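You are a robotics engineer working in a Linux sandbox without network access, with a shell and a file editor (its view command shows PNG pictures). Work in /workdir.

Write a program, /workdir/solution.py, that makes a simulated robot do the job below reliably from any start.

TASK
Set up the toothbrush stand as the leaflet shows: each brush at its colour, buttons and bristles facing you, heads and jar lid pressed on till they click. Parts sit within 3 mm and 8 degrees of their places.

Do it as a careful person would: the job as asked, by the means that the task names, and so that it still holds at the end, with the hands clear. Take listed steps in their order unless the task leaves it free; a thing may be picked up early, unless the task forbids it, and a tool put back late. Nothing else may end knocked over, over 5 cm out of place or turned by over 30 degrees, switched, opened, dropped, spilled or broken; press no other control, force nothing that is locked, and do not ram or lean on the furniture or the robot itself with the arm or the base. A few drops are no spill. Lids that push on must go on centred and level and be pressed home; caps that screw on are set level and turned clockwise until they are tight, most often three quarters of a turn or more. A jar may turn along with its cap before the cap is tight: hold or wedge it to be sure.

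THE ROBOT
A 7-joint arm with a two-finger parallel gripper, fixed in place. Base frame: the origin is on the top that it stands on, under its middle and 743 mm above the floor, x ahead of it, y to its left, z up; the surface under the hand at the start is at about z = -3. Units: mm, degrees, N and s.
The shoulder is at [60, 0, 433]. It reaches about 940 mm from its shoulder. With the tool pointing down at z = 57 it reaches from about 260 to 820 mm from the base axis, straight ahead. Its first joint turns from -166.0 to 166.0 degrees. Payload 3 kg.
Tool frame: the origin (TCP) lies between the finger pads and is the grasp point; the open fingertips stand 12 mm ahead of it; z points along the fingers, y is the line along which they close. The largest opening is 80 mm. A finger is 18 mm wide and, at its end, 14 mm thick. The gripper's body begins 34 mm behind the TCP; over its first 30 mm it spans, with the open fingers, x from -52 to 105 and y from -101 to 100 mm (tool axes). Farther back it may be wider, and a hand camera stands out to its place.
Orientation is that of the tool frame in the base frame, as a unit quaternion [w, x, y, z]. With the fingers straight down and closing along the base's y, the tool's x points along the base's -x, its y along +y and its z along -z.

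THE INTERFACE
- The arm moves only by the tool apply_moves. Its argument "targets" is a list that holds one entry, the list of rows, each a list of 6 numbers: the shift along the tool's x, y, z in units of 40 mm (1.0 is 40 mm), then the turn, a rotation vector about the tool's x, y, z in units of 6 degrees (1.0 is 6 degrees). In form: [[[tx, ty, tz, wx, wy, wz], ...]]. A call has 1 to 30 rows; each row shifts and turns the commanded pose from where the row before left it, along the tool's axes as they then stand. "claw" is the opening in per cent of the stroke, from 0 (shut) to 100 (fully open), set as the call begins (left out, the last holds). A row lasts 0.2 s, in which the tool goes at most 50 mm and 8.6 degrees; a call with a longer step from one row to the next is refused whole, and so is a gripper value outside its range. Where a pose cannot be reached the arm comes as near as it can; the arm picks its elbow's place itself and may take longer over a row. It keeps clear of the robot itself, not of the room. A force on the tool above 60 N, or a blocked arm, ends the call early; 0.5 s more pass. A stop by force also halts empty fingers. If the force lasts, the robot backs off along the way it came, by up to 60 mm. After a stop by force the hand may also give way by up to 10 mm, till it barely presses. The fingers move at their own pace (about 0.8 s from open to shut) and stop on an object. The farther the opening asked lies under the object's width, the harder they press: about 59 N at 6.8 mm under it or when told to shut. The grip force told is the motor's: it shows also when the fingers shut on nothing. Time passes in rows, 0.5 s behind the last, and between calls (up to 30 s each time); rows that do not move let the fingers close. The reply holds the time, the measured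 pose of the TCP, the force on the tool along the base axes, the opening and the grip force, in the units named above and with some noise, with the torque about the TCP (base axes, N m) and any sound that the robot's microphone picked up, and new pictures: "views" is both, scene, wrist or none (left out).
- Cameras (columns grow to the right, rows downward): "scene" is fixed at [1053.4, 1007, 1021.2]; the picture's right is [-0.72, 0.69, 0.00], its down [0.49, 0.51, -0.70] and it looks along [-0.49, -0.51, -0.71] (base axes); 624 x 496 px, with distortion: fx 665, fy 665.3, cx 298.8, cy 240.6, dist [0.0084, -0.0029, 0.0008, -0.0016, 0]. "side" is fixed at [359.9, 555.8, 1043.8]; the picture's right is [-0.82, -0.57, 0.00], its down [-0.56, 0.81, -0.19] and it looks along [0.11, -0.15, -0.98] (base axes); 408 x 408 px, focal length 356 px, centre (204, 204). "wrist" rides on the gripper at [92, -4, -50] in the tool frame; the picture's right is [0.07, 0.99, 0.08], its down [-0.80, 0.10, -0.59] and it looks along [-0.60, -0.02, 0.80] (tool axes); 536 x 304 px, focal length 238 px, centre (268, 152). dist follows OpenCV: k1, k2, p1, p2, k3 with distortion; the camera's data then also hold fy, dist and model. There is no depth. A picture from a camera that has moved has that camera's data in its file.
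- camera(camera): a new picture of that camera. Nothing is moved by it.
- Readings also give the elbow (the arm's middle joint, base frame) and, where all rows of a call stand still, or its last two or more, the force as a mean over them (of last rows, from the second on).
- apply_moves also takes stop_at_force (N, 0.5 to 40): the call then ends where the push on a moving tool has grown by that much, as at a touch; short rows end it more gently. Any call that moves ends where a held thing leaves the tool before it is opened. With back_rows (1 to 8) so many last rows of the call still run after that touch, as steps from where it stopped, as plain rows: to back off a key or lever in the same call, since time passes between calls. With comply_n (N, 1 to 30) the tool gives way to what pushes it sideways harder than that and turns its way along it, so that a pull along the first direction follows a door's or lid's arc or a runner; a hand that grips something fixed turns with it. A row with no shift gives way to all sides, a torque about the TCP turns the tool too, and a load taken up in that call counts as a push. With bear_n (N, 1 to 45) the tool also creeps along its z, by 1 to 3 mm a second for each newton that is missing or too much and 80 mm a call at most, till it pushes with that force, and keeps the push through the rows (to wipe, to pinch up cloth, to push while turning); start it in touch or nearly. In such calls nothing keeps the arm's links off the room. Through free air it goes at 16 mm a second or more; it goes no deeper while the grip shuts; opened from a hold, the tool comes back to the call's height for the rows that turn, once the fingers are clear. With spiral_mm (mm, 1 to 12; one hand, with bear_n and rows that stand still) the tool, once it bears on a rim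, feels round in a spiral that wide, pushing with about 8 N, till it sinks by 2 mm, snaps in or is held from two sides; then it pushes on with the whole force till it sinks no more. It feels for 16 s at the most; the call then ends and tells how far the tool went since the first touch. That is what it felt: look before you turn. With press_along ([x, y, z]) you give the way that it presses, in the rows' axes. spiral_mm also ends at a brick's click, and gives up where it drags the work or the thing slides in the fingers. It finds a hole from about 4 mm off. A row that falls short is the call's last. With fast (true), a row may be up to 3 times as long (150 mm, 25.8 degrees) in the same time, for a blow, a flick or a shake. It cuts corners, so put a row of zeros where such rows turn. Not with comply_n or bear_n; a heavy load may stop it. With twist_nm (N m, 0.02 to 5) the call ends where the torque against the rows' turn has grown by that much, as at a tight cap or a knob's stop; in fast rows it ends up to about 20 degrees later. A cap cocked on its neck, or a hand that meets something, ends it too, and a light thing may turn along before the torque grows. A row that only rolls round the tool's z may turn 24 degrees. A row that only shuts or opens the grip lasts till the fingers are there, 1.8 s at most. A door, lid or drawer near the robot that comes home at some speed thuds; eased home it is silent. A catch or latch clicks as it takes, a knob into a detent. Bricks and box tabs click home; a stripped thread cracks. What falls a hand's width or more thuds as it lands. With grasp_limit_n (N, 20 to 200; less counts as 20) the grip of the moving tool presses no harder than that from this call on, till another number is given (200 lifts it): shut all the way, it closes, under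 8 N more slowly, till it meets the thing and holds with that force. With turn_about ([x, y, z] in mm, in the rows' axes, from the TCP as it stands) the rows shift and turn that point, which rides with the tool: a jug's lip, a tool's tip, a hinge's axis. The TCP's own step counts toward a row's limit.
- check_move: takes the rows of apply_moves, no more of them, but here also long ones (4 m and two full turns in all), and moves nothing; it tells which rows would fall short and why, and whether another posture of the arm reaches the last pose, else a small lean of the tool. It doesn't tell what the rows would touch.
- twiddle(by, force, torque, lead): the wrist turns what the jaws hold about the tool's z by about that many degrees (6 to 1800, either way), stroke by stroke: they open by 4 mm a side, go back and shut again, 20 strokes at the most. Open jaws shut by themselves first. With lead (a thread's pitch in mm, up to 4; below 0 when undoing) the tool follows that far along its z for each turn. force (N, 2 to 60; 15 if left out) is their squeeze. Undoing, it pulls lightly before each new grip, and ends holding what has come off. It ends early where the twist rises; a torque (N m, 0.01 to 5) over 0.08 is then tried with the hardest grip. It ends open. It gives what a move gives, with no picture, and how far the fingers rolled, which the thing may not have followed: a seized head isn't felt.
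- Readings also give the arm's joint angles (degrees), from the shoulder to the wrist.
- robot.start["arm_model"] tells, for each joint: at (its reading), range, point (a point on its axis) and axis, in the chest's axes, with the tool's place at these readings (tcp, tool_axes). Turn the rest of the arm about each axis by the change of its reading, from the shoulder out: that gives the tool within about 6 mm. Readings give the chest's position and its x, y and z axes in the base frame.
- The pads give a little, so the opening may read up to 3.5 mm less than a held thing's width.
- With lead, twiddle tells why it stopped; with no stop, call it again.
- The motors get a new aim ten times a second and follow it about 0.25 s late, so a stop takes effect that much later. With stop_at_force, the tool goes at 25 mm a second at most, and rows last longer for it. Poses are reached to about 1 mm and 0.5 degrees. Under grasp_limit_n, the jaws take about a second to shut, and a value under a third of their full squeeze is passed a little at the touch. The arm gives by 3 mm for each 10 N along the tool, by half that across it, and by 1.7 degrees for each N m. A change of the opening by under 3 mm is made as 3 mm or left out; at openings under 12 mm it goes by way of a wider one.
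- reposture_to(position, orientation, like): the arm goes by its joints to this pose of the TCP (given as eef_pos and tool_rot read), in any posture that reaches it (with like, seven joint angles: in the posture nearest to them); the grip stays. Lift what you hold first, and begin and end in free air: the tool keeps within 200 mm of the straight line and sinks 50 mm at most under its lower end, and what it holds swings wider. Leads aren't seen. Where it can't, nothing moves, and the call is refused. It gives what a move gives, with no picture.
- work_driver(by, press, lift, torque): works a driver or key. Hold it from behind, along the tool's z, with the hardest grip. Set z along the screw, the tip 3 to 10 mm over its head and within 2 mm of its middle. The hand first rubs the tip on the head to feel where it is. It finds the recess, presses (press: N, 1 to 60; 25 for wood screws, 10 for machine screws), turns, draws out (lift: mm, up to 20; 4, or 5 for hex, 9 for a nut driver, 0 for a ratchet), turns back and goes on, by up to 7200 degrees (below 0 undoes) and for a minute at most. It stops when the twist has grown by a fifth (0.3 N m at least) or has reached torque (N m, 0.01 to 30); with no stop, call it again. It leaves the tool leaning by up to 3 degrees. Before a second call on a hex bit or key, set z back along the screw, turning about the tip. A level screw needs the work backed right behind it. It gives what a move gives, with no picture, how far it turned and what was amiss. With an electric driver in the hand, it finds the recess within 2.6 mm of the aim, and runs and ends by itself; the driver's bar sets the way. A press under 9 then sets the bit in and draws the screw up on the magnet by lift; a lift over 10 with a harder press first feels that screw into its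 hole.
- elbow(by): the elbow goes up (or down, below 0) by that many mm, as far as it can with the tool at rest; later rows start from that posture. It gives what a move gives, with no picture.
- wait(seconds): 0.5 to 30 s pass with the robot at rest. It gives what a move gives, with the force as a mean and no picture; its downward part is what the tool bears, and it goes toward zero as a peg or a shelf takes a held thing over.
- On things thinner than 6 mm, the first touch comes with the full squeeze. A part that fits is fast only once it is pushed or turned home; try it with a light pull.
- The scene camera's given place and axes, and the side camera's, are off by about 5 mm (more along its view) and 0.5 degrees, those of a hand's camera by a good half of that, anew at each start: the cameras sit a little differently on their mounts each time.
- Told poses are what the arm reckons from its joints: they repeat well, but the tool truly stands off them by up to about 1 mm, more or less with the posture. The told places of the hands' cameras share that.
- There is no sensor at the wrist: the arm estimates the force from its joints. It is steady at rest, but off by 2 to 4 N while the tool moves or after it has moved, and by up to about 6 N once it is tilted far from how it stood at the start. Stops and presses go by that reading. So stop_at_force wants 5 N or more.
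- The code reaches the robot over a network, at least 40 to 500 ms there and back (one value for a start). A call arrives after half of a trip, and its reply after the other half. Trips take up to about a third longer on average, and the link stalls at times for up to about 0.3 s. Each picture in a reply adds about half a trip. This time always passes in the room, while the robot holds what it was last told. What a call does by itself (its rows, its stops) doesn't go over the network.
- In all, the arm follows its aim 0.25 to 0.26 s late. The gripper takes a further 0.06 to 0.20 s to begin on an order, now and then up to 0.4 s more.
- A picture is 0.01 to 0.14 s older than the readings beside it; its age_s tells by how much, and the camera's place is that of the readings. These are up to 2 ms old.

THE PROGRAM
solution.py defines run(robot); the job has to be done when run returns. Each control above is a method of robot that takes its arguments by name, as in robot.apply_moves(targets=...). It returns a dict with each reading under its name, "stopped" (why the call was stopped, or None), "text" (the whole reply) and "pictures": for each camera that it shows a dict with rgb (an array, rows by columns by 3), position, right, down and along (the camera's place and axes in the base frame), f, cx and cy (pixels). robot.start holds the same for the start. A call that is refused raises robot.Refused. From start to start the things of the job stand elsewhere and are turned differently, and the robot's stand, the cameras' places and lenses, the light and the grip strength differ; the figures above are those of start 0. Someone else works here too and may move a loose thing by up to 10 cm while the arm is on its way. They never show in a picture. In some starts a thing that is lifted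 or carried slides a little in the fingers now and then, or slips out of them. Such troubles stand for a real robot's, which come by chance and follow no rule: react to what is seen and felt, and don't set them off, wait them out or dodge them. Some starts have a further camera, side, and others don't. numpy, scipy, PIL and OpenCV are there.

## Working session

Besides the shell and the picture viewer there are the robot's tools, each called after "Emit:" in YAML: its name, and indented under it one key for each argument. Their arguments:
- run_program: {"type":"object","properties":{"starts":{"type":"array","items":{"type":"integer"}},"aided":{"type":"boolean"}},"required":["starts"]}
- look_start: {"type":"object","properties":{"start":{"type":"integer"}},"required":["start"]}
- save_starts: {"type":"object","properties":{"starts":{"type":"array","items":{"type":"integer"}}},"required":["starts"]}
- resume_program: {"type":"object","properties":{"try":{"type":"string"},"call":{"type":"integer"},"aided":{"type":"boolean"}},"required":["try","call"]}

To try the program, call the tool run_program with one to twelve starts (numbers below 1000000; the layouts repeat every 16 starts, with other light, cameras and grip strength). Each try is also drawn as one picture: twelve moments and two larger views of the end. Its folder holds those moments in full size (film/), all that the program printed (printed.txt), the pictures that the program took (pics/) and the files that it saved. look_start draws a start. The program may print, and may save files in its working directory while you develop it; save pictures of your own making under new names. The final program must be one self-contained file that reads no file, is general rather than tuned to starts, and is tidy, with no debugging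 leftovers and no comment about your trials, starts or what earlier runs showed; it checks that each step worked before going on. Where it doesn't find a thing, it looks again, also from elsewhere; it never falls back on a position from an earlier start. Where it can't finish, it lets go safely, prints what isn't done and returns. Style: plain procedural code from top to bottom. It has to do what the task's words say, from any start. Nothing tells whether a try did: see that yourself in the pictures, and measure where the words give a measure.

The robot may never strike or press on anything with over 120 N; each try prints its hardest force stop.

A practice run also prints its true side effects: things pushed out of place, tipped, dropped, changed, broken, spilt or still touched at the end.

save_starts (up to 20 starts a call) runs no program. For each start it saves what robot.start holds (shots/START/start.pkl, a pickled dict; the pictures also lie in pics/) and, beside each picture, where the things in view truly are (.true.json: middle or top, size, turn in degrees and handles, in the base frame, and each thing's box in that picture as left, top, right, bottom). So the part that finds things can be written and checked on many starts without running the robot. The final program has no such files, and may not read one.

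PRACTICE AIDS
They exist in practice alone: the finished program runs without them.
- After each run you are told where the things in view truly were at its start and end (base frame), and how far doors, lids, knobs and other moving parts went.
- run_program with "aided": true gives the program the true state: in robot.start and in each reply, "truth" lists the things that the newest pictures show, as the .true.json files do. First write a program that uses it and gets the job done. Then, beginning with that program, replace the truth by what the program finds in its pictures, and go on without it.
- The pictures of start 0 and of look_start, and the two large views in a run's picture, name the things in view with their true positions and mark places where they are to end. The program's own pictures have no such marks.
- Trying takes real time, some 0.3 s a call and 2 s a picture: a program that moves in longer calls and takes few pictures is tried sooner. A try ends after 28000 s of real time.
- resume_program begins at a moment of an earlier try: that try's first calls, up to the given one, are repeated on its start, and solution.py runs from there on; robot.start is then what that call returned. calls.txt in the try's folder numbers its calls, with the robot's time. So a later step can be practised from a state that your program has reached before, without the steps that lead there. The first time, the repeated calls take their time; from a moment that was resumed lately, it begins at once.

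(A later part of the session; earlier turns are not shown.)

```bash
cd /workdir && wc -l src/* && cat mk.sh && cat src/10_shapes* src/20_arm*
```

```text
   278 src/10_shapes.py
   259 src/20_arm.py
   256 src/30_vision.py
   268 src/35_find.py
   297 src/40_survey.py
   283 src/45_plan.py
   271 src/50_handling.py
    78 src/60_main.py
  1990 total
#!/bin/sh
cd /workdir; cat src/[1-9]*.py $1 $2 > solution.py; python -m py_compile solution.py && wc -l solution.py
"""Sets up the family toothbrush stand in the leaflet's order.

The hand camera surveys the table and is calibrated from those pictures. Every part is found
by its colour, measured by fitting its outline, gripped in a way that clears its neighbours,
measured again in the fingers, set down by feel and checked in a last picture.
Units are mm, degrees and N. A pose is a 4 x 4 matrix.
"""
from contextlib import suppress
from itertools import combinations, product

import cv2
import numpy as np
from scipy.ndimage import maximum_filter
from scipy.optimize import least_squares, linear_sum_assignment
from scipy.spatial import KDTree
from scipy.spatial.transform import Rotation

STRAIGHTEST_ELBOW = 36.0    # the arm is not stretched beyond this angle of its middle joint
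ARM_RADIUS = 85.0           # round the forearm and the wrist
STILL_THERE = 0.32          # the trust from which a part counts as not moved,
FOUND, SURE = 0.45, 0.68    # as found anew, and from which the search for it ends
TABLE_REACH = 560.0         # parts are looked for this far round the stand
MAP_REACH, MAP_CELL = 1200.0, 4.0    # of the maps, which look down on the room round the robot
LEAST_PLAY = 8.0            # the fingers open at least this much wider than a part
TRAVEL_ROOM = 25.0          # kept free round the hand and its load on the way
CLEAR_HEIGHT = 240.0        # with the tool this far above the table, the fingers are clear of all parts
STANDING_TILT = 20.0        # a part that leans more than this counts as fallen
ANY_SIDE, FOUR_SIDES = tuple(range(0, 360, 10)), (0, 90, 180, 270)
MOST_TRIES, MOST_TROUBLES = 12, 18    # so many tries at one part, or setbacks in all, before giving up


class Trouble(Exception):
    """A step did not work."""


# ---------------------------------------------------------------- poses

def frame(position=(0, 0, 0), yaw=0.0, pitch=0.0, roll=0.0):
    pose = np.eye(4)
    pose[:3, :3] = Rotation.from_euler("ZYX", [yaw, pitch, roll], degrees=True).as_matrix()
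    pose[:3, 3] = position
    return pose


def tool_frame(position, side, lean=0.0):
    """Fingers down, the camera towards the bearing `side`; a positive lean raises the camera."""
    return frame(position, side, -lean, 180)


def carry(pose, points):
    return np.asarray(points, float) @ pose[:3, :3].T + pose[:3, 3]


def carry_all(poses, points):
    return points @ poses[:, :3, :3].transpose(0, 2, 1) + poses[:, None, :3, 3]


def inverse(pose):
    return np.linalg.inv(pose)


def shifted(pose, by):
    moved = pose.copy()
    moved[:3, 3] += by
    return moved


def raised(pose, by):
    return shifted(pose, (0, 0, by))


def turn_of(pose):
    return Rotation.from_matrix(pose[:3, :3]).as_rotvec(degrees=True)


def small_move(step):
    """The pose of a shift and a rotation vector."""
    pose = np.eye(4)
    pose[:3, :3] = Rotation.from_rotvec(step[3:6], degrees=True).as_matrix()
    pose[:3, 3] = step[:3]
    return pose


def unit(vectors):
    return vectors / (np.linalg.norm(vectors, axis=-1, keepdims=True) + 1e-12)


def wrap(angle):
    return (angle + 180) % 360 - 180


def bearing(vector):
    return np.degrees(np.arctan2(vector[..., 1], vector[..., 0]))


def heading(angles):
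    return np.column_stack([np.cos(np.radians(angles)), np.sin(np.radians(angles))])


def yaw_of(pose):
    return bearing(pose[:3, 0])


def tilt_of(pose):
    return np.degrees(np.arccos(np.clip(pose[2, 2], -1, 1)))


# ---------------------------------------------------------------- shapes

def solid(levels, x=0.0, y=0.0, hole=False, rims=(0, -1), paint="own"):
    """A stack of rounded rectangles, each (z, corner radius[, half core x, half core y]).

    `rims` are the levels that show as edges. A hole is cut from the solids listed before it.
    """
    levels = np.array([list(level) + [0] * (4 - len(level)) for level in levels], float)
    return {"levels": levels, "at": np.array([x, y], float), "hole": hole, "rims": rims, "paint": paint}


def block(z0, z1, half_x, half_y, corner=0.2, **more):
    section = (corner, half_x - corner, half_y - corner)
    return solid([(z0, *section), (z1, *section)], **more)


def rod(z0, z1, radius, **more):
    return solid([(z0, radius), (z1, radius)], **more)


# The parts at their nominal size, each standing on its origin with its front towards -y.
BRUSH_COLOURS = ("red", "yellow", "green", "blue")
CLICKING = ("head", "lid")
PLATE_TOP, RING_TOP, PIN_TOP, PIN_X, PIN_Y, RING_Y = 16.3, 26.7, 38.0, 112.0, 35.7, -31.7
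RINGS = {"cup": (-91.9, 26.0), "tube": (-24.0, 15.5), "timer": (30.8, 13.5), "jar": (91.8, 22.2)}
RAIL_TOP, HOLES_X, HOLE_Y, TAG_Y = 15.1, (-87.0, -29.0, 29.0, 87.0), 2.9, -17.9
HANDLE_TOP, SHAFT_TOP, JAR_TOP, LID_PLUG = 120.6, 137.4, 40.1, 5.4
BOARD_TOP = 9.8
SHAPES = {
    "stand": [block(0, PLATE_TOP, 134.6, 69.8, 15.7)]
    + [ring for x, radius in RINGS.values() for ring in (
        rod(PLATE_TOP, RING_TOP, radius + 2.4, x=x, y=RING_Y),
        rod(PLATE_TOP, RING_TOP, radius, x=x, y=RING_Y, hole=True))]
    + [rod(PLATE_TOP, PIN_TOP, 3.8, x=x, y=PIN_Y, paint=None) for x in (-PIN_X, PIN_X)],
    "rail": [block(0, RAIL_TOP, 122.5, 24.1, 8.1)]
    + [rod(0, RAIL_TOP, 4.4, x=x, hole=True, rims=(-1,), paint=None) for x in (-PIN_X, PIN_X)]
    + [rod(0, RAIL_TOP, 13.75, x=x, y=HOLE_Y, hole=True, rims=(-1,), paint=None) for x in HOLES_X]
    + [block(RAIL_TOP - 1, RAIL_TOP + 0.2, 13.5, 4.3, x=x, y=TAG_Y, rims=(-1,), paint=None) for x in HOLES_X],
    "handle": [solid([(0, 13.0), (40, 12.9), (80, 12.9), (95, 12.7), (110, 11.5), (HANDLE_TOP, 8.7)]),
               rod(HANDLE_TOP, SHAFT_TOP, 2.1, rims=(-1,), paint=None)],
    "head": [solid([(0, 6.2), (12, 6.3), (25, 5.7), (40, 3.5), (52, 2.8)], rims=(0,)),
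             block(51, 72.8, 5.0, 2.25, 1.5, rims=(-1,)),
             block(54, 71.2, 4.15, 4.2, 1.0, y=-6.45, paint="white")],
    "cup": [solid([(0, 24.4), (72.1, 27.85)]),
            solid([(4, 21.4), (72.1, 24.9)], hole=True, rims=(-1,), paint="inside")],
    "tube": [rod(0, 18.7, 14.5, paint=None),
             solid([(18.7, 13.6, 0), (60, 8.9, 7.4), (101, 1.35, 19.3)], rims=(-1,)),
             block(101, 107.5, 21.3, 1.1, rims=(-1,), paint="white")],
    "timer": [rod(0, 10.2, 12.45), rod(10.2, 59.3, 11.85, rims=(), paint=None), rod(59.3, 68.8, 12.45)],
    "jar": [rod(0, JAR_TOP, 21.2), rod(4, JAR_TOP, 17.6, hole=True, rims=(-1,), paint=None)],
    "lid": [rod(0, LID_PLUG, 17.5, rims=(), paint=None),
            solid([(LID_PLUG, 21.15), (13.5, 21.15), (15.1, 19.8)], rims=(0, 1, 2))],
}
COLLAR = [rod(0, 11, 18), rod(0, 11, 14, hole=True)]    # on the board, round each handle
LEAFLET_WIDTH, LEAFLET_HEIGHT = 420.0, 270.0
FINGERTIP_EDGES = (((9, 44.3, 9.9), (0, 0, 1)), ((9, 48.9, 4.5), (0, 1, 0)))    # tool frame: point, outward
ROBOT_MOUNT = [block(0, 102, 192, 203, x=-40), rod(100, 900, 48, x=-150, y=150), rod(100, 480, 95, x=50)]


def resized(shape, factor):
    return [dict(s, levels=s["levels"] * factor, at=s["at"] * factor) for s in shape]


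def finger_shapes(gap):
    """The fingers in the tool frame."""
    return [piece for side in (-1, 1) for piece in (
        block(-10, 12, 9, 7, y=side * (gap / 2 + 7)),
        block(-22, -10, 10, 9, y=side * (gap / 2 + 11)),
        block(-36, -22, 11, 12, y=side * (gap / 2 + 15)))]


def hand_shape(camera):
    """The gripper's body, the box on its back, the wrist, and the camera on its strut."""
    x, y, z = camera
    return [solid([(-165, 20, 14, 82), (-100, 20, 12, 83), (-34, 8, 13, 93)]),
            block(-98, -42, 16, 22, x=-36), rod(-300, -125, 50),
            block(z - 32, z + 14, 22, 20, 4, x=x + 5, y=y / 2), block(-115, z - 8, 35, 9, x=55)]


def section_at(piece, z):
    levels = piece["levels"]
    return [np.interp(z, levels[:, 0], levels[:, k]) for k in (1, 2, 3)]


def distance_to(shape, points):
    """Signed distance of points, given in the shape's own frame."""
    z = points[..., 2]
    nearest = np.full(z.shape, 1e3)
    for piece in shape:
        radius, half_x, half_y = section_at(piece, z)
        a = np.abs(points[..., 0] - piece["at"][0]) - half_x
        b = np.abs(points[..., 1] - piece["at"][1]) - half_y
        beside = np.hypot(np.maximum(a, 0), np.maximum(b, 0)) + np.minimum(np.maximum(a, b), 0) - radius
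        below = piece["levels"][0, 0] - z
        if piece["hole"]:
            nearest = np.maximum(nearest, -np.maximum(beside, below))
        else:
            beyond = np.maximum(below, z - piece["levels"][-1, 0])
            outside = np.hypot(np.maximum(beside, 0), np.maximum(beyond, 0))
            nearest = np.minimum(nearest, outside + np.minimum(np.maximum(beside, beyond), 0))
    return nearest


def loop_of(piece, z, spacing):
    """Points round one section of a solid, and their outward directions."""
    radius, half_x, half_y = section_at(piece, z)
    count = 4 * int(np.ceil(radius * np.pi / 2 / spacing))
    outward = [heading((np.arange(count) + 0.5) * 360 / count)]
    core = [np.sign(outward[0]) * (half_x, half_y)]
    for normal in np.array([(0, 1), (0, -1), (1, 0), (-1, 0)]):
        count = int(round(2 * (half_x if normal[1] else half_y) / spacing))
        along = (2 * np.arange(count) + 1.0) / max(count, 1) - 1
        core.append((normal + np.outer(along, normal[::-1])) * (half_x, half_y))
        outward.append(np.tile(normal, (count, 1)))
    outward = np.vstack(outward)
    points = np.vstack(core) + radius * outward + piece["at"]
    return np.insert(points, 2, z, axis=1), np.insert(outward, 2, 0, axis=1)


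def surface_of(shape, spacing):
    """Points all over a shape, with their normals and paints."""
    points, normals, paints = [], [], []
    for piece in shape:
        z0, z1 = piece["levels"][[0, -1], 0]
        for z in np.linspace(z0, z1, int((z1 - z0) / spacing) + 2):
            loop, outward = loop_of(piece, z, spacing)
            points.append(loop)
            normals.append(-outward if piece["hole"] else outward)
        for z, up in () if piece["hole"] else ((z0, -1), (z1, 1)):
            radius, *core = section_at(piece, z)
            x, y = (np.linspace(-radius - half, radius + half, int(2 * (radius + half) / spacing) + 3)[1:-1]
                    for half in core)
            face = np.stack(np.meshgrid(x + piece["at"][0], y + piece["at"][1], z), -1).reshape(-1, 3)
            points.append(face[distance_to([piece], face) < 0.01])
            normals.append(np.tile((0, 0, up), (len(points[-1]), 1)))
        paints += [piece["paint"]] * (sum(map(len, points)) - len(paints))
    points, normals = np.vstack(points), np.vstack(normals)
    bare = (np.abs(distance_to(shape, points - 0.02 * normals)) < 0.1) \
        & (distance_to(shape, points + 0.1 * normals) > 0) & (distance_to(shape, points - 0.5 * normals) < 0.3)
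    return points[bare], normals[bare], np.array(paints, object)[bare]


def outline_of(shape, eye, spacing):
    """Points on a shape's rims and on its contour as seen from `eye`, with the edges' directions."""
    points, directions = [], []
    for piece in shape:
        for rim in piece["rims"]:
            loop, outward = loop_of(piece, piece["levels"][rim, 0], spacing)
            points.append(loop)
            directions.append(np.cross((0, 0, 1), outward))
        z0, z1 = piece["levels"][[0, -1], 0]
        z = np.arange(z0 + spacing / 2, z1 - spacing / 4, spacing)
        section = np.transpose(section_at(piece, z))
        grows = (np.transpose(section_at(piece, z + 0.1)) - section) / 0.1
        outward = heading(np.arange(0, 361, 10))
        facing = outward @ (eye[:2] - piece["at"]) \
            - (section + grows * (eye[2] - z)[:, None]) @ np.insert(np.abs(outward), 0, 1, axis=1).T
        level, k = np.nonzero(facing[:, :-1] * facing[:, 1:] < 0)
        outward = heading(10 * (k + facing[level, k] / (facing[level, k] - facing[level, k + 1])))
        place, slope = (sizes[level, :1] * outward + sizes[level, 1:] * np.sign(outward) for sizes in (section, grows))
        points.append(np.column_stack([piece["at"] + place, z[level]]))
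        directions.append(np.insert(slope, 2, 1, axis=1))
    return np.vstack(points), np.vstack(directions)


def new_thing(name, shape, pose=None, kind=None, colour=None, spacing=3.5):
    """Anything in the room. Its pose is None while it is not known."""
    cloud = surface_of(shape, spacing)[0]
    low, high = cloud.min(axis=0), cloud.max(axis=0)
    return {"name": name, "kind": kind, "colour": colour, "shape": shape, "pose": pose, "cloud": cloud,
            "low": low, "high": high, "middle": np.array([0, 0, high[2] / 2]) if kind else (low + high) / 2}


# ---------------------------------------------------------------- reach and clearance

def arm_chain(job, angles):
    """For rows of joint angles: the tool's poses, and each joint's point and axis."""
    model = job["robot"].start["arm_model"]
    turn = np.tile(np.eye(3), (len(angles), 1, 1))
    shift = np.tile(np.array(job["robot"].start["chest position"], float), (len(angles), 1))
    points, axes = [], []
    for joint, (point, axis) in enumerate(zip(np.array(model["point"]), unit(np.array(model["axis"])))):
        points.append(turn @ point + shift)
        axes.append(turn @ axis)
        change = np.outer(angles[:, joint] - model["at"][joint], axis)
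        turn = turn @ Rotation.from_rotvec(change, degrees=True).as_matrix()
        shift = points[-1] - turn @ point
    tools = np.tile(np.eye(4), (len(angles), 1, 1))
    tools[:, :3, :3] = turn @ job["first_tool"][:3, :3]
    tools[:, :3, 3] = turn @ np.array(model["tcp"]) + shift
    return tools, np.stack(points, 1), np.stack(axes, 1)


def swing_and_side(tool):
    """A tool's orientation as its swing away from straight down, and the camera's bearing before it."""
    axis = np.cross((0, 0, -1), tool[:3, 2])
    swing = unit(axis) * np.arctan2(np.linalg.norm(axis), -tool[2, 2])
    return swing, bearing(Rotation.from_rotvec(-swing).apply(tool[:3, 0]))


def postures(job, tools):
    """Elbow-up joint angles for tool poses, and the degrees left to the nearest joint's end (-99: out of reach)."""
    tools = np.array(tools)
    low, high = np.array(job["robot"].start["arm_model"]["range"]).T
    angles = np.tile([0.0, 20, 0, 120, 0, 40, 0], (len(tools), 1))
    angles[:, 0] = bearing(tools[:, :3, 3] - 210 * tools[:, :3, 2] - job["shoulder"])
    middle = (low[6] + high[6]) / 2
    angles[:, 6] = middle + wrap(angles[:, 0] + 180 - [swing_and_side(t)[1] for t in tools] - middle)
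    for step in range(24):
        now, points, axes = arm_chain(job, angles)
        turn = Rotation.from_matrix(tools[:, :3, :3] @ now[:, :3, :3].transpose(0, 2, 1)).as_rotvec()
        miss = np.hstack([(tools[:, :3, 3] - now[:, :3, 3]) / 300, turn])
        effect = np.concatenate([np.cross(axes, now[:, None, :3, 3] - points) / 300, axes], 2)
        relax = -np.radians(angles) * (0, 0, 0.5, 0, 0.25, 0, 0) * (step < 18)
        wanted = miss - np.einsum("nj,njk->nk", relax, effect)
        gram = effect.transpose(0, 2, 1) @ effect + 0.002 * np.eye(6)
        change = np.degrees(relax + (effect @ np.linalg.solve(gram, wanted[..., None]))[..., 0])
        angles += change / np.maximum(1, np.abs(change).max(axis=1, keepdims=True) / 20)
        angles[:, 3] = np.maximum(angles[:, 3], STRAIGHTEST_ELBOW - 5)
    # Where the middle joint is folded or the last is at its end, the arm helps out a little by swinging its elbow.
    low[3], high[3] = STRAIGHTEST_ELBOW, high[3] + 5
    spare = np.minimum(angles - low, high - angles)
    spare[:, 6] = 7 + spare[:, 6] / 2
    return angles, np.where(np.linalg.norm(miss, axis=1) < 0.004, spare.min(axis=1), -99)


def obstacles(job, without=()):
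    """Points on everything that stands in the room."""
    skipped = [thing["name"] for thing in without] + [job["held"]["name"] if job["held"] else None]
    return np.vstack([carry(thing["pose"], thing["cloud"]) for name, thing in job["things"].items()
                      if thing["pose"] is not None and name not in skipped])


def room_round(shape, pose, cloud, enough=TRAVEL_ROOM):
    """The distance between a shape and the nearest point of a cloud, told up to `enough`."""
    local = (cloud - pose[:3, 3]) @ pose[:3, :3]
    least = enough
    for piece in shape:
        if not piece["hole"]:
            levels = piece["levels"]
            near = local[(local[:, 2] < levels[-1, 0] + least) & (local[:, 2] > levels[0, 0] - least)]
            half = (levels[:, 1:2] + levels[:, 2:]).max(axis=0) + max(least, 0)
            near = near[(np.abs(near[:, 0] - piece["at"][0]) < half[0]) & (np.abs(near[:, 1] - piece["at"][1]) < half[1])]
            least = distance_to([piece], near).min(initial=least)
    return least


def cells(points):
    """The rows and columns of points in the maps."""
    index = np.clip((points[..., :2] + MAP_REACH) / MAP_CELL + 0.5, 0, 2 * MAP_REACH / MAP_CELL).astype(int)
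    return index[..., 1], index[..., 0]


def disc(radius):
    return cv2.getStructuringElement(cv2.MORPH_ELLIPSE, (2 * round(radius / MAP_CELL) + 1,) * 2)


def above_floor(job, points):
    return points[..., 2] - job["floor"][cells(points)]


def skyline_of(job, cloud, room):
    """A map of the highest point within some room round each place."""
    skyline = job["floor"].copy()
    np.maximum.at(skyline, cells(cloud), cloud[:, 2])
    return cv2.dilate(skyline, disc(room))


def arm_room(job, angles, cloud):
    """The free room round the forearm and the wrist, for rows of joint angles."""
    points = arm_chain(job, angles)[1]
    spine = points[:, None, 3] + np.linspace(0, 1, 7)[:, None] * (points[:, None, 4] - points[:, None, 3])
    distance = KDTree(cloud).query(spine, distance_upper_bound=150)[0]
    return np.minimum(distance, above_floor(job, spine)).min(axis=1) - ARM_RADIUS


# ---------------------------------------------------------------- moving

def note(job, reply):
    """Keeps the newest readings."""
    w, x, y, z = reply["tool_rot"]
    job["tool"] = frame(reply["eef_pos"])
    job["tool"][:3, :3] = Rotation.from_quat([x, y, z, w]).as_matrix()
    job["reply"] = reply
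    job["gap"] = reply["finger_gap"]
    job["clicks"] += any(sound in reply["text"].partition("heard")[2] for sound in ("click", "snap"))
    if job["held"]:
        job["held"]["pose"] = job["tool"] @ job["grip"]
    return reply


def send(job, rows, **options):
    reply = note(job, job["robot"].apply_moves(targets=[np.array(rows, float).tolist()], **options))
    if job["held"] and (job["gap"] < job["least_gap"] or reply["grip_force"] < 0.6):
        part, job["held"] = job["held"], None
        part["pose"] = None
        part["last_place"] = job["busy_at"] = np.r_[job["tool"][:2, 3], job["table"] + 20]
        raise Trouble(f"the {part['name']} slipped out of the fingers")
    return reply


def stand_still(job, rows=1, **options):
    return send(job, np.zeros((rows, 6)), **options)


def is_at(job, pose):
    miss = inverse(job["tool"]) @ pose
    return np.linalg.norm(miss[:3, 3]) < 4 and np.linalg.norm(turn_of(miss)) < 2.5


def follow(job, path, **options):
    """Moves the tool through poses, a row for each. Tells whether it went all the way."""
    steps = inverse(np.array([job["tool"], *path[:-1]])) @ path
    rows = [np.r_[step[:3, 3] / 40, turn_of(step) / 6] for step in steps]
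    for first in range(0, len(rows), 30):
        if first and not is_at(job, path[first - 1]) or send(job, rows[first:first + 30], **options)["stopped"]:
            return False
    return True


def between(start, end, twist, places, shares, steady=False):
    """Tool poses at some places, each turned by its share of the way from one pose to another.

    When steady, the tool's lean turns along with its twist, so that a load stays upright.
    """
    (swing0, side), (swing1, _) = swing_and_side(start), swing_and_side(frame(yaw=-twist * steady) @ end)
    level = Rotation.from_euler("ZX", [(side + share * twist * (not steady), 180) for share in shares], degrees=True)
    about = Rotation.from_rotvec(np.outer(shares, (0, 0, twist * steady)), degrees=True)
    poses = np.tile(np.eye(4), (len(shares), 1, 1))
    poses[:, :3, :3] = (about * Rotation.from_rotvec(swing0 + np.outer(shares, swing1 - swing0)) * level).as_matrix()
    poses[:, :3, 3] = places
    return poses


def rows_to_turn(start, end, twist):
    return (abs(twist) + np.degrees(np.linalg.norm(swing_and_side(end)[0] - swing_and_side(start)[0]))) / 8.3


def go_straight(job, goal, step=45.0, **options):
    """A straight move that begins and ends gently, in rows of at most `step`. Tells whether it went all the way."""
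    start = job["tool"]
    shift, twist = (goal - start)[:3, 3], wrap(swing_and_side(goal)[1] - swing_and_side(start)[1])
    count = int(np.ceil(max(np.linalg.norm(shift) / step, rows_to_turn(start, goal, twist), 0.1)))
    shares = np.minimum((np.arange(count + 1) + 0.5) / count, 1)
    return follow(job, between(start, goal, twist, start[:3, 3] + np.outer(shares, shift), shares), **options)


def risk_of(job, path):
    """The length of a path, counted more where a load is high or tilted, or would fall on loose parts or out of reach."""
    lengths = np.linalg.norm(np.diff(path[:, :3, 3], axis=0, prepend=job["tool"][None, :3, 3]), axis=1) + 3
    if not job["held"]:
        return lengths.sum()
    load = carry_all(path @ job["grip"], job["held"]["middle"][None])[:, 0]
    risk = 1 + (load[:, 2] - job["table"]) / 50 + 6 * np.maximum(1 - job["inland"][cells(load)] / 120, 0)
    risk += (1 - (path @ job["grip"])[:, 2, 2]) * (200 if job["held"]["kind"] == "tube" else 10) * standing(job["held"])
    x, y, _ = carry(inverse(job["things"]["stand"]["pose"]), load).T
    risk += (np.abs(x) < 180) * np.interp(y, (-90, -30, PIN_Y, PIN_Y + 20), (0, 3, 4, 7))
    for part in job["parts"]:
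        if not part["placed"] and part is not job["held"] and part["pose"] is not None:
            risk += part["high"][2] / 40 * np.exp(-((load - part["pose"][:3, 3])[:, :2] ** 2).sum(axis=1) / 70 ** 2)
    return lengths @ risk


def low_path(job, goal, twist, body, skylines, bows, timing, steady):
    """A path along a curve, just high enough for the `body` points, and slow near its ends."""
    start = job["tool"]
    t = (1 - np.cos(np.linspace(0, np.pi, 70))) / 2
    places = start[:3, 3] + np.column_stack([t, 3 * t * (1 - t) ** 2, 3 * t ** 2 * (1 - t)]) @ [(goal - start)[:3, 3], *bows]
    shares = np.interp(t, timing, (0, 1))
    points = carry_all(between(start, goal, twist, places, shares, steady).astype(np.float32), body)
    swept = np.r_[0, np.linalg.norm(np.diff(points[:, ::40, :2], axis=0), axis=2).max(axis=1).cumsum()]
    zone = np.digitize(np.minimum(swept, swept[-1] - swept), (30, 90))
    lift = (skylines[(zone[:, None], *cells(points))] - points[..., 2]).max(axis=1) + TRAVEL_ROOM
    places[:, 2] += (lift - np.maximum(np.abs(swept[:, None] - swept) - 20, 0)).max(axis=1, initial=0)
    places, shares = np.vstack([start[:3, 3], places, goal[:3, 3]]), np.r_[0, shares, 1]
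    rows = np.linalg.norm(np.diff(places, axis=0), axis=1) / np.r_[20, np.take((12, 25, 40), zone[1:]), 20]
    rows = np.r_[0, np.maximum(rows, np.diff(shares) * rows_to_turn(start, goal, twist) + 1e-6).cumsum()]
    even = np.linspace(0, rows[-1], int(rows[-1]) + 2)[1:]
    places = np.column_stack([np.interp(even, rows, column) for column in places.T])
    return between(start, goal, twist, places, np.interp(even, rows, shares), steady)


def route(job, goal, gap):
    """A low, clear path to a pose that turns the way that the wrist allows."""
    start, cloud, dice = job["tool"], obstacles(job), np.random.default_rng(0)
    outward = [bearing(t[:3, 3] - 210 * t[:3, 2] - job["shoulder"]) for t in (start, goal)]
    roughly = wrap(outward[1] - outward[0]) - (postures(job, [goal])[0][0, 6] - job["reply"]["joint angles"][6])
    twist = roughly + wrap(swing_and_side(goal)[1] - swing_and_side(start)[1] - roughly)
    skylines = np.array([skyline_of(job, cloud, room) for room in (5, 12, TRAVEL_ROOM)])
    body = [job["hand"]["cloud"]] + [surface_of(finger_shapes(opening), 9)[0] for opening in {job["gap"], gap}]
    body = np.vstack(body + [carry(job["grip"], job["held"]["cloud"][::5])] if job["held"] else body, dtype=np.float32)
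    styles = list(product(((0, 1), (0, 0.5), (0.5, 1), (0.25, 0.75)), {False, bool(job["held"])}))
    for arch in (0, 60, 120, 200, 300):
        bows = dice.normal((0, 0, arch), (100, 100, 0), (9 if job["held"] else 2, len(styles), 2, 3))
        bows[0, ..., :2] = 0
        paths = [low_path(job, goal, twist, body, skylines, bow, *style) for row in bows for bow, style in zip(row, styles)]
        for path in sorted(paths, key=lambda path: risk_of(job, path)):
            angles, spare = postures(job, [start, *path])
            room = arm_room(job, angles, cloud)
            if spare.min() > min(0, *spare[[0, -1]] - 2) and room.min() > min(-5, *room[[0, -1]] - 5):
                return path
    raise Trouble("there is no clear way for the arm")


def raise_elbow(job):
    """Brings a swung-out elbow back on top; where that leaves the arm twisted and there is room, untwists it."""
    robot, reply = job["robot"], job["reply"]
    if abs(reply["joint angles"][2]) > 25:
        reply = note(job, robot.elbow(by=100))
    if abs(reply["joint angles"][2]) > 55 and not job["held"]:
        (wanted,), (spare,) = postures(job, [job["tool"]])
        way, cloud = np.linspace(reply["joint angles"], wanted, 25), obstacles(job)
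        tools, hand = arm_chain(job, way)[0], finger_shapes(job["gap"]) + job["hand"]["shape"]
        if spare > 7 and tools[:, 2, 3].min() > job["table"] + 130 and arm_room(job, way, cloud).min() > 10 \
                and all(room_round(hand, tool, cloud) >= TRAVEL_ROOM for tool in tools):
            with suppress(robot.Refused):
                note(job, robot.reposture_to(position=reply["eef_pos"], orientation=reply["tool_rot"], like=wanted.tolist()))


def travel(job, goal, gap=None):
    """Goes to a pose round all that is known, setting the fingers' opening on the way. Tells whether it got there."""
    options = {} if gap is None else {"claw": gap / 0.8}
    raise_elbow(job)
    for _ in range(3):
        follow(job, route(job, goal, gap or job["gap"]), **options)
        if "force" in (job["reply"]["stopped"] or ""):
            raise Trouble("the arm met something on its way")
        if is_at(job, goal):
            return True
    return False
```

```bash
cd /workdir && cat src/50_handling* 
```

```text
# ---------------------------------------------------------------- picking up

def read_tags(job, rail, view):
    """Notes which way round the rail is and which hole has which colour's tag. Tells whether they could be read."""
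    patch = np.array(list(product(range(-9, 10, 3), (TAG_Y - 1.5, TAG_Y + 1.5), [RAIL_TOP])))
    for pose in ways_round(rail, rail["pose"], False):
        pixels = np.array([project(view, carry(pose, (patch + (x, 0, 0)) * job["size"])) for x in HOLES_X])
        match = np.array([pick_out(paint_map(job, view, colour), pixels).mean(axis=1) for colour in BRUSH_COLOURS])
        colours, holes = linear_sum_assignment(match, maximize=True)
        if np.sort(match[colours, holes])[1] > 0.4:
            rail["pose"], job["holes"] = pose, {colour: HOLES_X[hole] for colour, hole in zip(BRUSH_COLOURS, holes)}
            return True
    return False


def confirm(job, part, views):
    """Measures a part again where it is believed to be."""
    trust, pose = measure_again(job, part, views)
    if trust < job["least_trust"]:
        raise Trouble(f"the {part['name']} is not where it was")
    part["pose"] = pose


def size_up(job, part):
    """Looks at a part and its neighbours till its place and its way round are known.

    Gives the last picture, and whether the way round was seen in it.
    """
    views, kind = [], part["kind"] if standing(part) else None
    for turn in (0, 26, -26, 0, 70, -70):
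        middle = middle_of(part)
        side = yaw_of(part["pose"]) - 90 if kind in ("handle", "rail") else swing_and_side(job["tool"])[1]
        views.append(look_at(job, middle, side + turn, 38 if kind == "handle" else 13, 230))
        for other in job["parts"]:
            if other is part or not other["placed"] and np.linalg.norm(middle_of(other) - middle) < 170:
                if in_plain_sight(job, other, views[-1]):
                    confirm(job, other if other is part else dict(other), views[-1:])
        if kind == "handle":
            if fit_button(job, part, views[-1]):
                return views[-1], True
            guess_button(job, part, views)
            if fit_button(job, part, views[-1]):
                return views[-1], True
        elif kind != "rail" or read_tags(job, part, views[-1]):
            return views[-1], True
    if kind == "rail":
        raise Trouble("the rail's colour tags could not be read")
    return views[-1], False


def opening_for(job, part, hold):
    """An opening that shares the free room evenly between the fingers' inner and outer sides."""
    least = width_in(part, hold) + LEAST_PLAY
    room = room_round(finger_shapes(least), part["pose"] @ hold, obstacles(job, [part]))
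    return min(80.0, least + np.clip(room - LEAST_PLAY / 2, 0, 12 if standing(part) else 4))


def drawn_back(part, tool, height):
    """A tool pose drawn up between the fingers' planes, till it is so far above a part."""
    way = np.array([0, 0, 1]) - tool[2, 1] * tool[:3, 1]
    return shifted(tool, way / way[2] * (carry(part["pose"], part["cloud"])[:, 2].max() + height - tool[2, 3]))


def arrive(job, goal, gap=None):
    if not travel(job, goal, gap):
        raise Trouble("the arm fell short of its goal")


def shut_on(job, part, width):
    """Closes the fingers on a part; on the soft tube, in small steps till they just hold it."""
    for opening in width + np.array([2.8, -0.4, -3.6, -6.6]) if part["kind"] == "tube" else [0]:
        stand_still(job, 3, claw=max(opening, 0) / 0.8, grasp_limit_n=GRIPS[part["kind"]][2])
        if stand_still(job)["grip_force"] > (1.5 if opening < width - 2 else 3):
            return max(width - 11, 2) < job["gap"] < width + 4
    return False


def pick_up(job, part, hold, view):
    """Grips a part and lifts it clear. At a fallen part, the fingers feel for what it lies on."""
    part["tried"].append(part["pose"] @ hold)
    arrive(job, drawn_back(part, part["pose"] @ hold, 30), opening_for(job, part, hold))
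    close_view, before = snap(job), part["pose"]
    confirm(job, part, [close_view])
    confirm(job, part, [view, close_view])
    if part["kind"] == "tube" and standing(part):    # its turn showed best from above
        part["pose"] = part["pose"] @ frame(yaw=yaw_of(before) - yaw_of(part["pose"]))
    tool, (deeper, step) = part["pose"] @ hold, (0, 4) if standing(part) else (2, 2)
    go_straight(job, drawn_back(part, tool, 17))
    if not go_straight(job, raised(tool, -deeper), step, stop_at_force=7):
        if job["tool"][2, 3] > tool[2, 3] + 3 - deeper:
            part["tried"].append(tool)
            raise Trouble(f"the fingers met something at the {part['name']}")
        go_straight(job, raised(job["tool"], 0.6))
    if not shut_on(job, part, width_in(part, hold)):
        raise Trouble(f"the fingers missed the {part['name']}")
    part["taken_from"] = part["pose"]
    job.update(held=part, grip=inverse(centred(part, inverse(part["pose"]) @ job["tool"])), least_gap=0.6 * job["gap"])
    job["squash"] = max(1 - (job["gap"] + 1.2) / width_in(part, hold), 0) if part["kind"] == "tube" else 0.0
    go_straight(job, raised(job["tool"], 30), 8)
    part["tried"] = []


def sweep(job, part, touch, goal):
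    """Pushes or draws a part towards a pose with the fingertips."""
    tool = part["pose"] @ touch
    part["tried"].append(tool)
    arrive(job, raised(tool, 45), LEAST_PLAY / 2)
    if not go_straight(job, raised(tool, 5), 4, stop_at_force=6):
        raise Trouble(f"the fingers met something at the {part['name']}")
    go_straight(job, raised(tool, -3), 1.5, stop_at_force=6)
    go_straight(job, shifted(job["tool"], (goal - part["pose"])[:3, 3]), 4, stop_at_force=12)
    go_straight(job, raised(job["tool"], 45), 12)


# ---------------------------------------------------------------- putting in place

# The offsets at which a part is tried while it does not go in. The second lands on the rim, and so finds its height.
FEELING_STEPS = [(0, 0), (4, 0), (0, 0)] + [carry(frame(yaw=angle), (radius, 0, 0))[:2]
                                            for radius, step in ((1.3, 60), (2.6, 45)) for angle in range(0, 360, step)]


def set_grip(job, pose):
    job["held"]["pose"], job["grip"] = pose, inverse(job["tool"]) @ pose


def measure_grip(job, view):
    """Measures how far the part has slid down in the fingers, and how it sits in them."""
    part = job["held"]
    axes = tool_frame(job["tool"][:3, 3], bearing(job["tool"][:3, 1]) + 90)
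    upset = tilt_of(part["taken_from"]) > 3
    slack = np.array([1, 0.5, 1, 0.5, 3 if upset or part["kind"] == "rail" else 0.5, 2 * (part["kind"] in ("rail", "head"))])
    level, sliding = slack * (1, 1, 0.05, 1, 1, 1), slack * (0.05, 1, 1, 1, 0.2, 1)
    fits = [(max(fit_outline(job, part, part["pose"], [view], level, axes)[1] + 0.07, 0.62), part["pose"])]
    starts = [raised(part["pose"], -slide) for slide in range(2, 32, 2)]
    if part["kind"] == "tube":    # it is held so lightly that it may also swing, or be pushed up
        starts += [raised(part["pose"], push) for push in range(2, 14, 2)]
        starts += [axes @ frame(pitch=swing) @ inverse(axes) @ part["pose"] for swing in range(-19, 20, 2)]
    for start in starts:
        if width_in(part, inverse(start) @ job["tool"]) > job["gap"] - 1:
            fits.append(fit_outline(job, part, start, [view], sliding, axes, (3, 2, 1, 1))[1::-1])
    slid = most_trusted(fits)[1]
    start = slid if np.linalg.norm((slid - part["pose"])[:3, 3]) > 1.8 else part["pose"]
    pose, support = best_fit(job, part, start, [view], level, axes)
    nearer = (pose - start)[:3, 3] @ axes[:3, 0]
    if part["kind"] not in ("rail", "head") and not upset and abs(nearer) < 4:    # one picture tells distance poorly
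        pose = shifted(pose, -0.7 * nearer * axes[:3, 0])
    if support > 0.55:
        set_grip(job, pose)


def measure_base(job, base, view):
    """Measures the thing that a part goes on."""
    turn = 0.5 * (base["kind"] in ("stand", "rail"))
    pose, support = best_fit(job, base, base["pose"], [view], (2, 2, 0.15, 0, 0, turn))
    if support < job["least_trust"] + 0.05:
        raise Trouble(f"the {base['name']} is not where it was")
    if base["kind"] == "stand":
        move_stand(job, pose)
    base["pose"] = pose


def settle(job, goal):
    """Goes gently to a pose and makes up what the joints' friction leaves. Tells whether nothing was touched."""
    for _ in range(3):
        if not go_straight(job, goal, 3, stop_at_force=6):
            return False
        if np.hypot(*(goal - job["tool"])[:2, 3]) < 0.4 and np.linalg.norm(turn_of(inverse(goal) @ job["tool"])) < 0.3:
            break
    return True


def lower(job, goal, rim):
    """Lowers the held part towards a pose till it touches, past a rim of that height. Gives the height that is left."""
    part = job["held"]
    tool = goal @ inverse(job["grip"])
    go_straight(job, raised(tool, max(job["tool"][2, 3] - tool[2, 3], rim + 4)), 5)
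    if settle(job, raised(tool, rim + 3)):
        go_straight(job, raised(tool, -1 if part["kind"] == "tube" else -14), 1.5, stop_at_force=6)
    return job["tool"][2, 3] - tool[2, 3]


def press(job, force):
    """Presses straight down, allowing for the arm giving twice as much along the tool as across it."""
    stand_still(job, 6, bear_n=force, press_along=unit(-job["tool"][2, :3] * (1, 1, 2)).tolist())


def press_till_click(job, clicks):
    """Presses harder and harder till there are more than so many clicks, then eases off. Tells whether anything gave."""
    height = job["tool"][2, 3]
    for force in (14, 22, 30, 38, 45):
        if job["clicks"] == clicks:
            press(job, force)
    if job["clicks"] == clicks:
        go_straight(job, raised(job["tool"], -3), 0.5)
    press(job, 3)
    return job["clicks"] > clicks or job["tool"][2, 3] < height - 2


def let_go(job):
    """Opens the fingers and draws them up over the part."""
    part, job["held"] = job["held"], None
    stand_still(job, 3, claw=max(opening_for(job, part, inverse(job["grip"])), min(job["gap"] + 8, 80)) / 0.8)
    go_straight(job, drawn_back(part, job["tool"], 30), 12)


def push_on_top(job, part, clicks):
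    """Presses a part home with the shut fingertips."""
    side, lean = swing_and_side(job["tool"])[1], np.degrees(np.arcsin(job["tool"][2, 0]))
    tip = tool_frame(carry(part["pose"], (0, 0, part["high"][2])), side, lean) @ frame((np.clip(lean, -9, 9), 0, -12))
    go_straight(job, raised(tip, 20), 5)
    stand_still(job, 4, claw=0)
    go_straight(job, tip, 2, stop_at_force=6)
    press_till_click(job, clicks)
    go_straight(job, raised(tip, 20), 5)
    stand_still(job, 3, claw=60)


def put_down(job, goal):
    """Carries the held part to a pose on the table or a board and sets it down by feel."""
    arrive(job, raised(goal, 36) @ inverse(job["grip"]))
    measure_grip(job, snap(job))
    lower(job, goal, 11)
    let_go(job)


def put_in(job, part, turn):
    """Carries the held part to its seat, lowers it in by feel, presses it home where it has to click, and lets go."""
    depth, clicks = GRIPS[part["kind"]][3] * job["size"], job["clicks"]
    must_click = part["kind"] in CLICKING
    arrive(job, raised(seat_of(job, part) @ frame(yaw=turn), depth + TRAVEL_ROOM) @ inverse(job["grip"]))
    for number, aside in enumerate(FEELING_STEPS):
        if number in (0, 2):
            view = snap(job)
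            measure_grip(job, view)
            measure_base(job, job["things"][part["base"]], view)
        height = lower(job, shifted(seat_of(job, part) @ frame(yaw=turn), (*aside, 0)), depth)
        inside = height < depth - (2.5 if part["kind"] != "lid" else 1.2) and number != 1
        if inside and (not must_click or press_till_click(job, clicks) or height < 6):
            break
        if inside or height > depth + 1.5:    # it stands on the rim, so the grip's height was misjudged
            set_grip(job, raised(part["pose"], depth - height))
        go_straight(job, raised(job["tool"], 4 + depth * (number < 2)), 5)
    else:
        raise Trouble(f"the {part['name']} did not go in")
    if height > 2 and not must_click and part["kind"] != "tube":
        press(job, 12)
        press(job, 3)
    part["pose"] = seat_of(job, part) @ frame(yaw=turn)
    let_go(job)
    if must_click and job["clicks"] == clicks:
        push_on_top(job, part, clicks)
        if job["clicks"] == clicks:
            raise Trouble(f"the {part['name']} did not click")


def check_fit(job, part):
    """Makes sure by a picture that a part sits in its seat and faces the right way."""
    turns_freely = part["kind"] in ("handle", "tube")
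    if not turns_freely:
        confirm(job, part, [snap(job)])
    elif not size_up(job, part)[1]:
        part["pose"] = frame(part["pose"][:3, 3], yaw_of(seat_of(job, part)))
    miss = inverse(seat_of(job, part)) @ part["pose"]
    turned = min(abs(wrap(yaw_of(miss) - turn)) for turn in free_turns(part))
    if turns_freely and turned > (4 if part["tries"] < 3 else 7):
        part["placed"] = False
        raise Trouble(f"the {part['name']} is turned by {turned:.0f} degrees")
    if not at_seat(job, part, part["pose"]):
        raise Trouble(f"the {part['name']} is off its seat")
```

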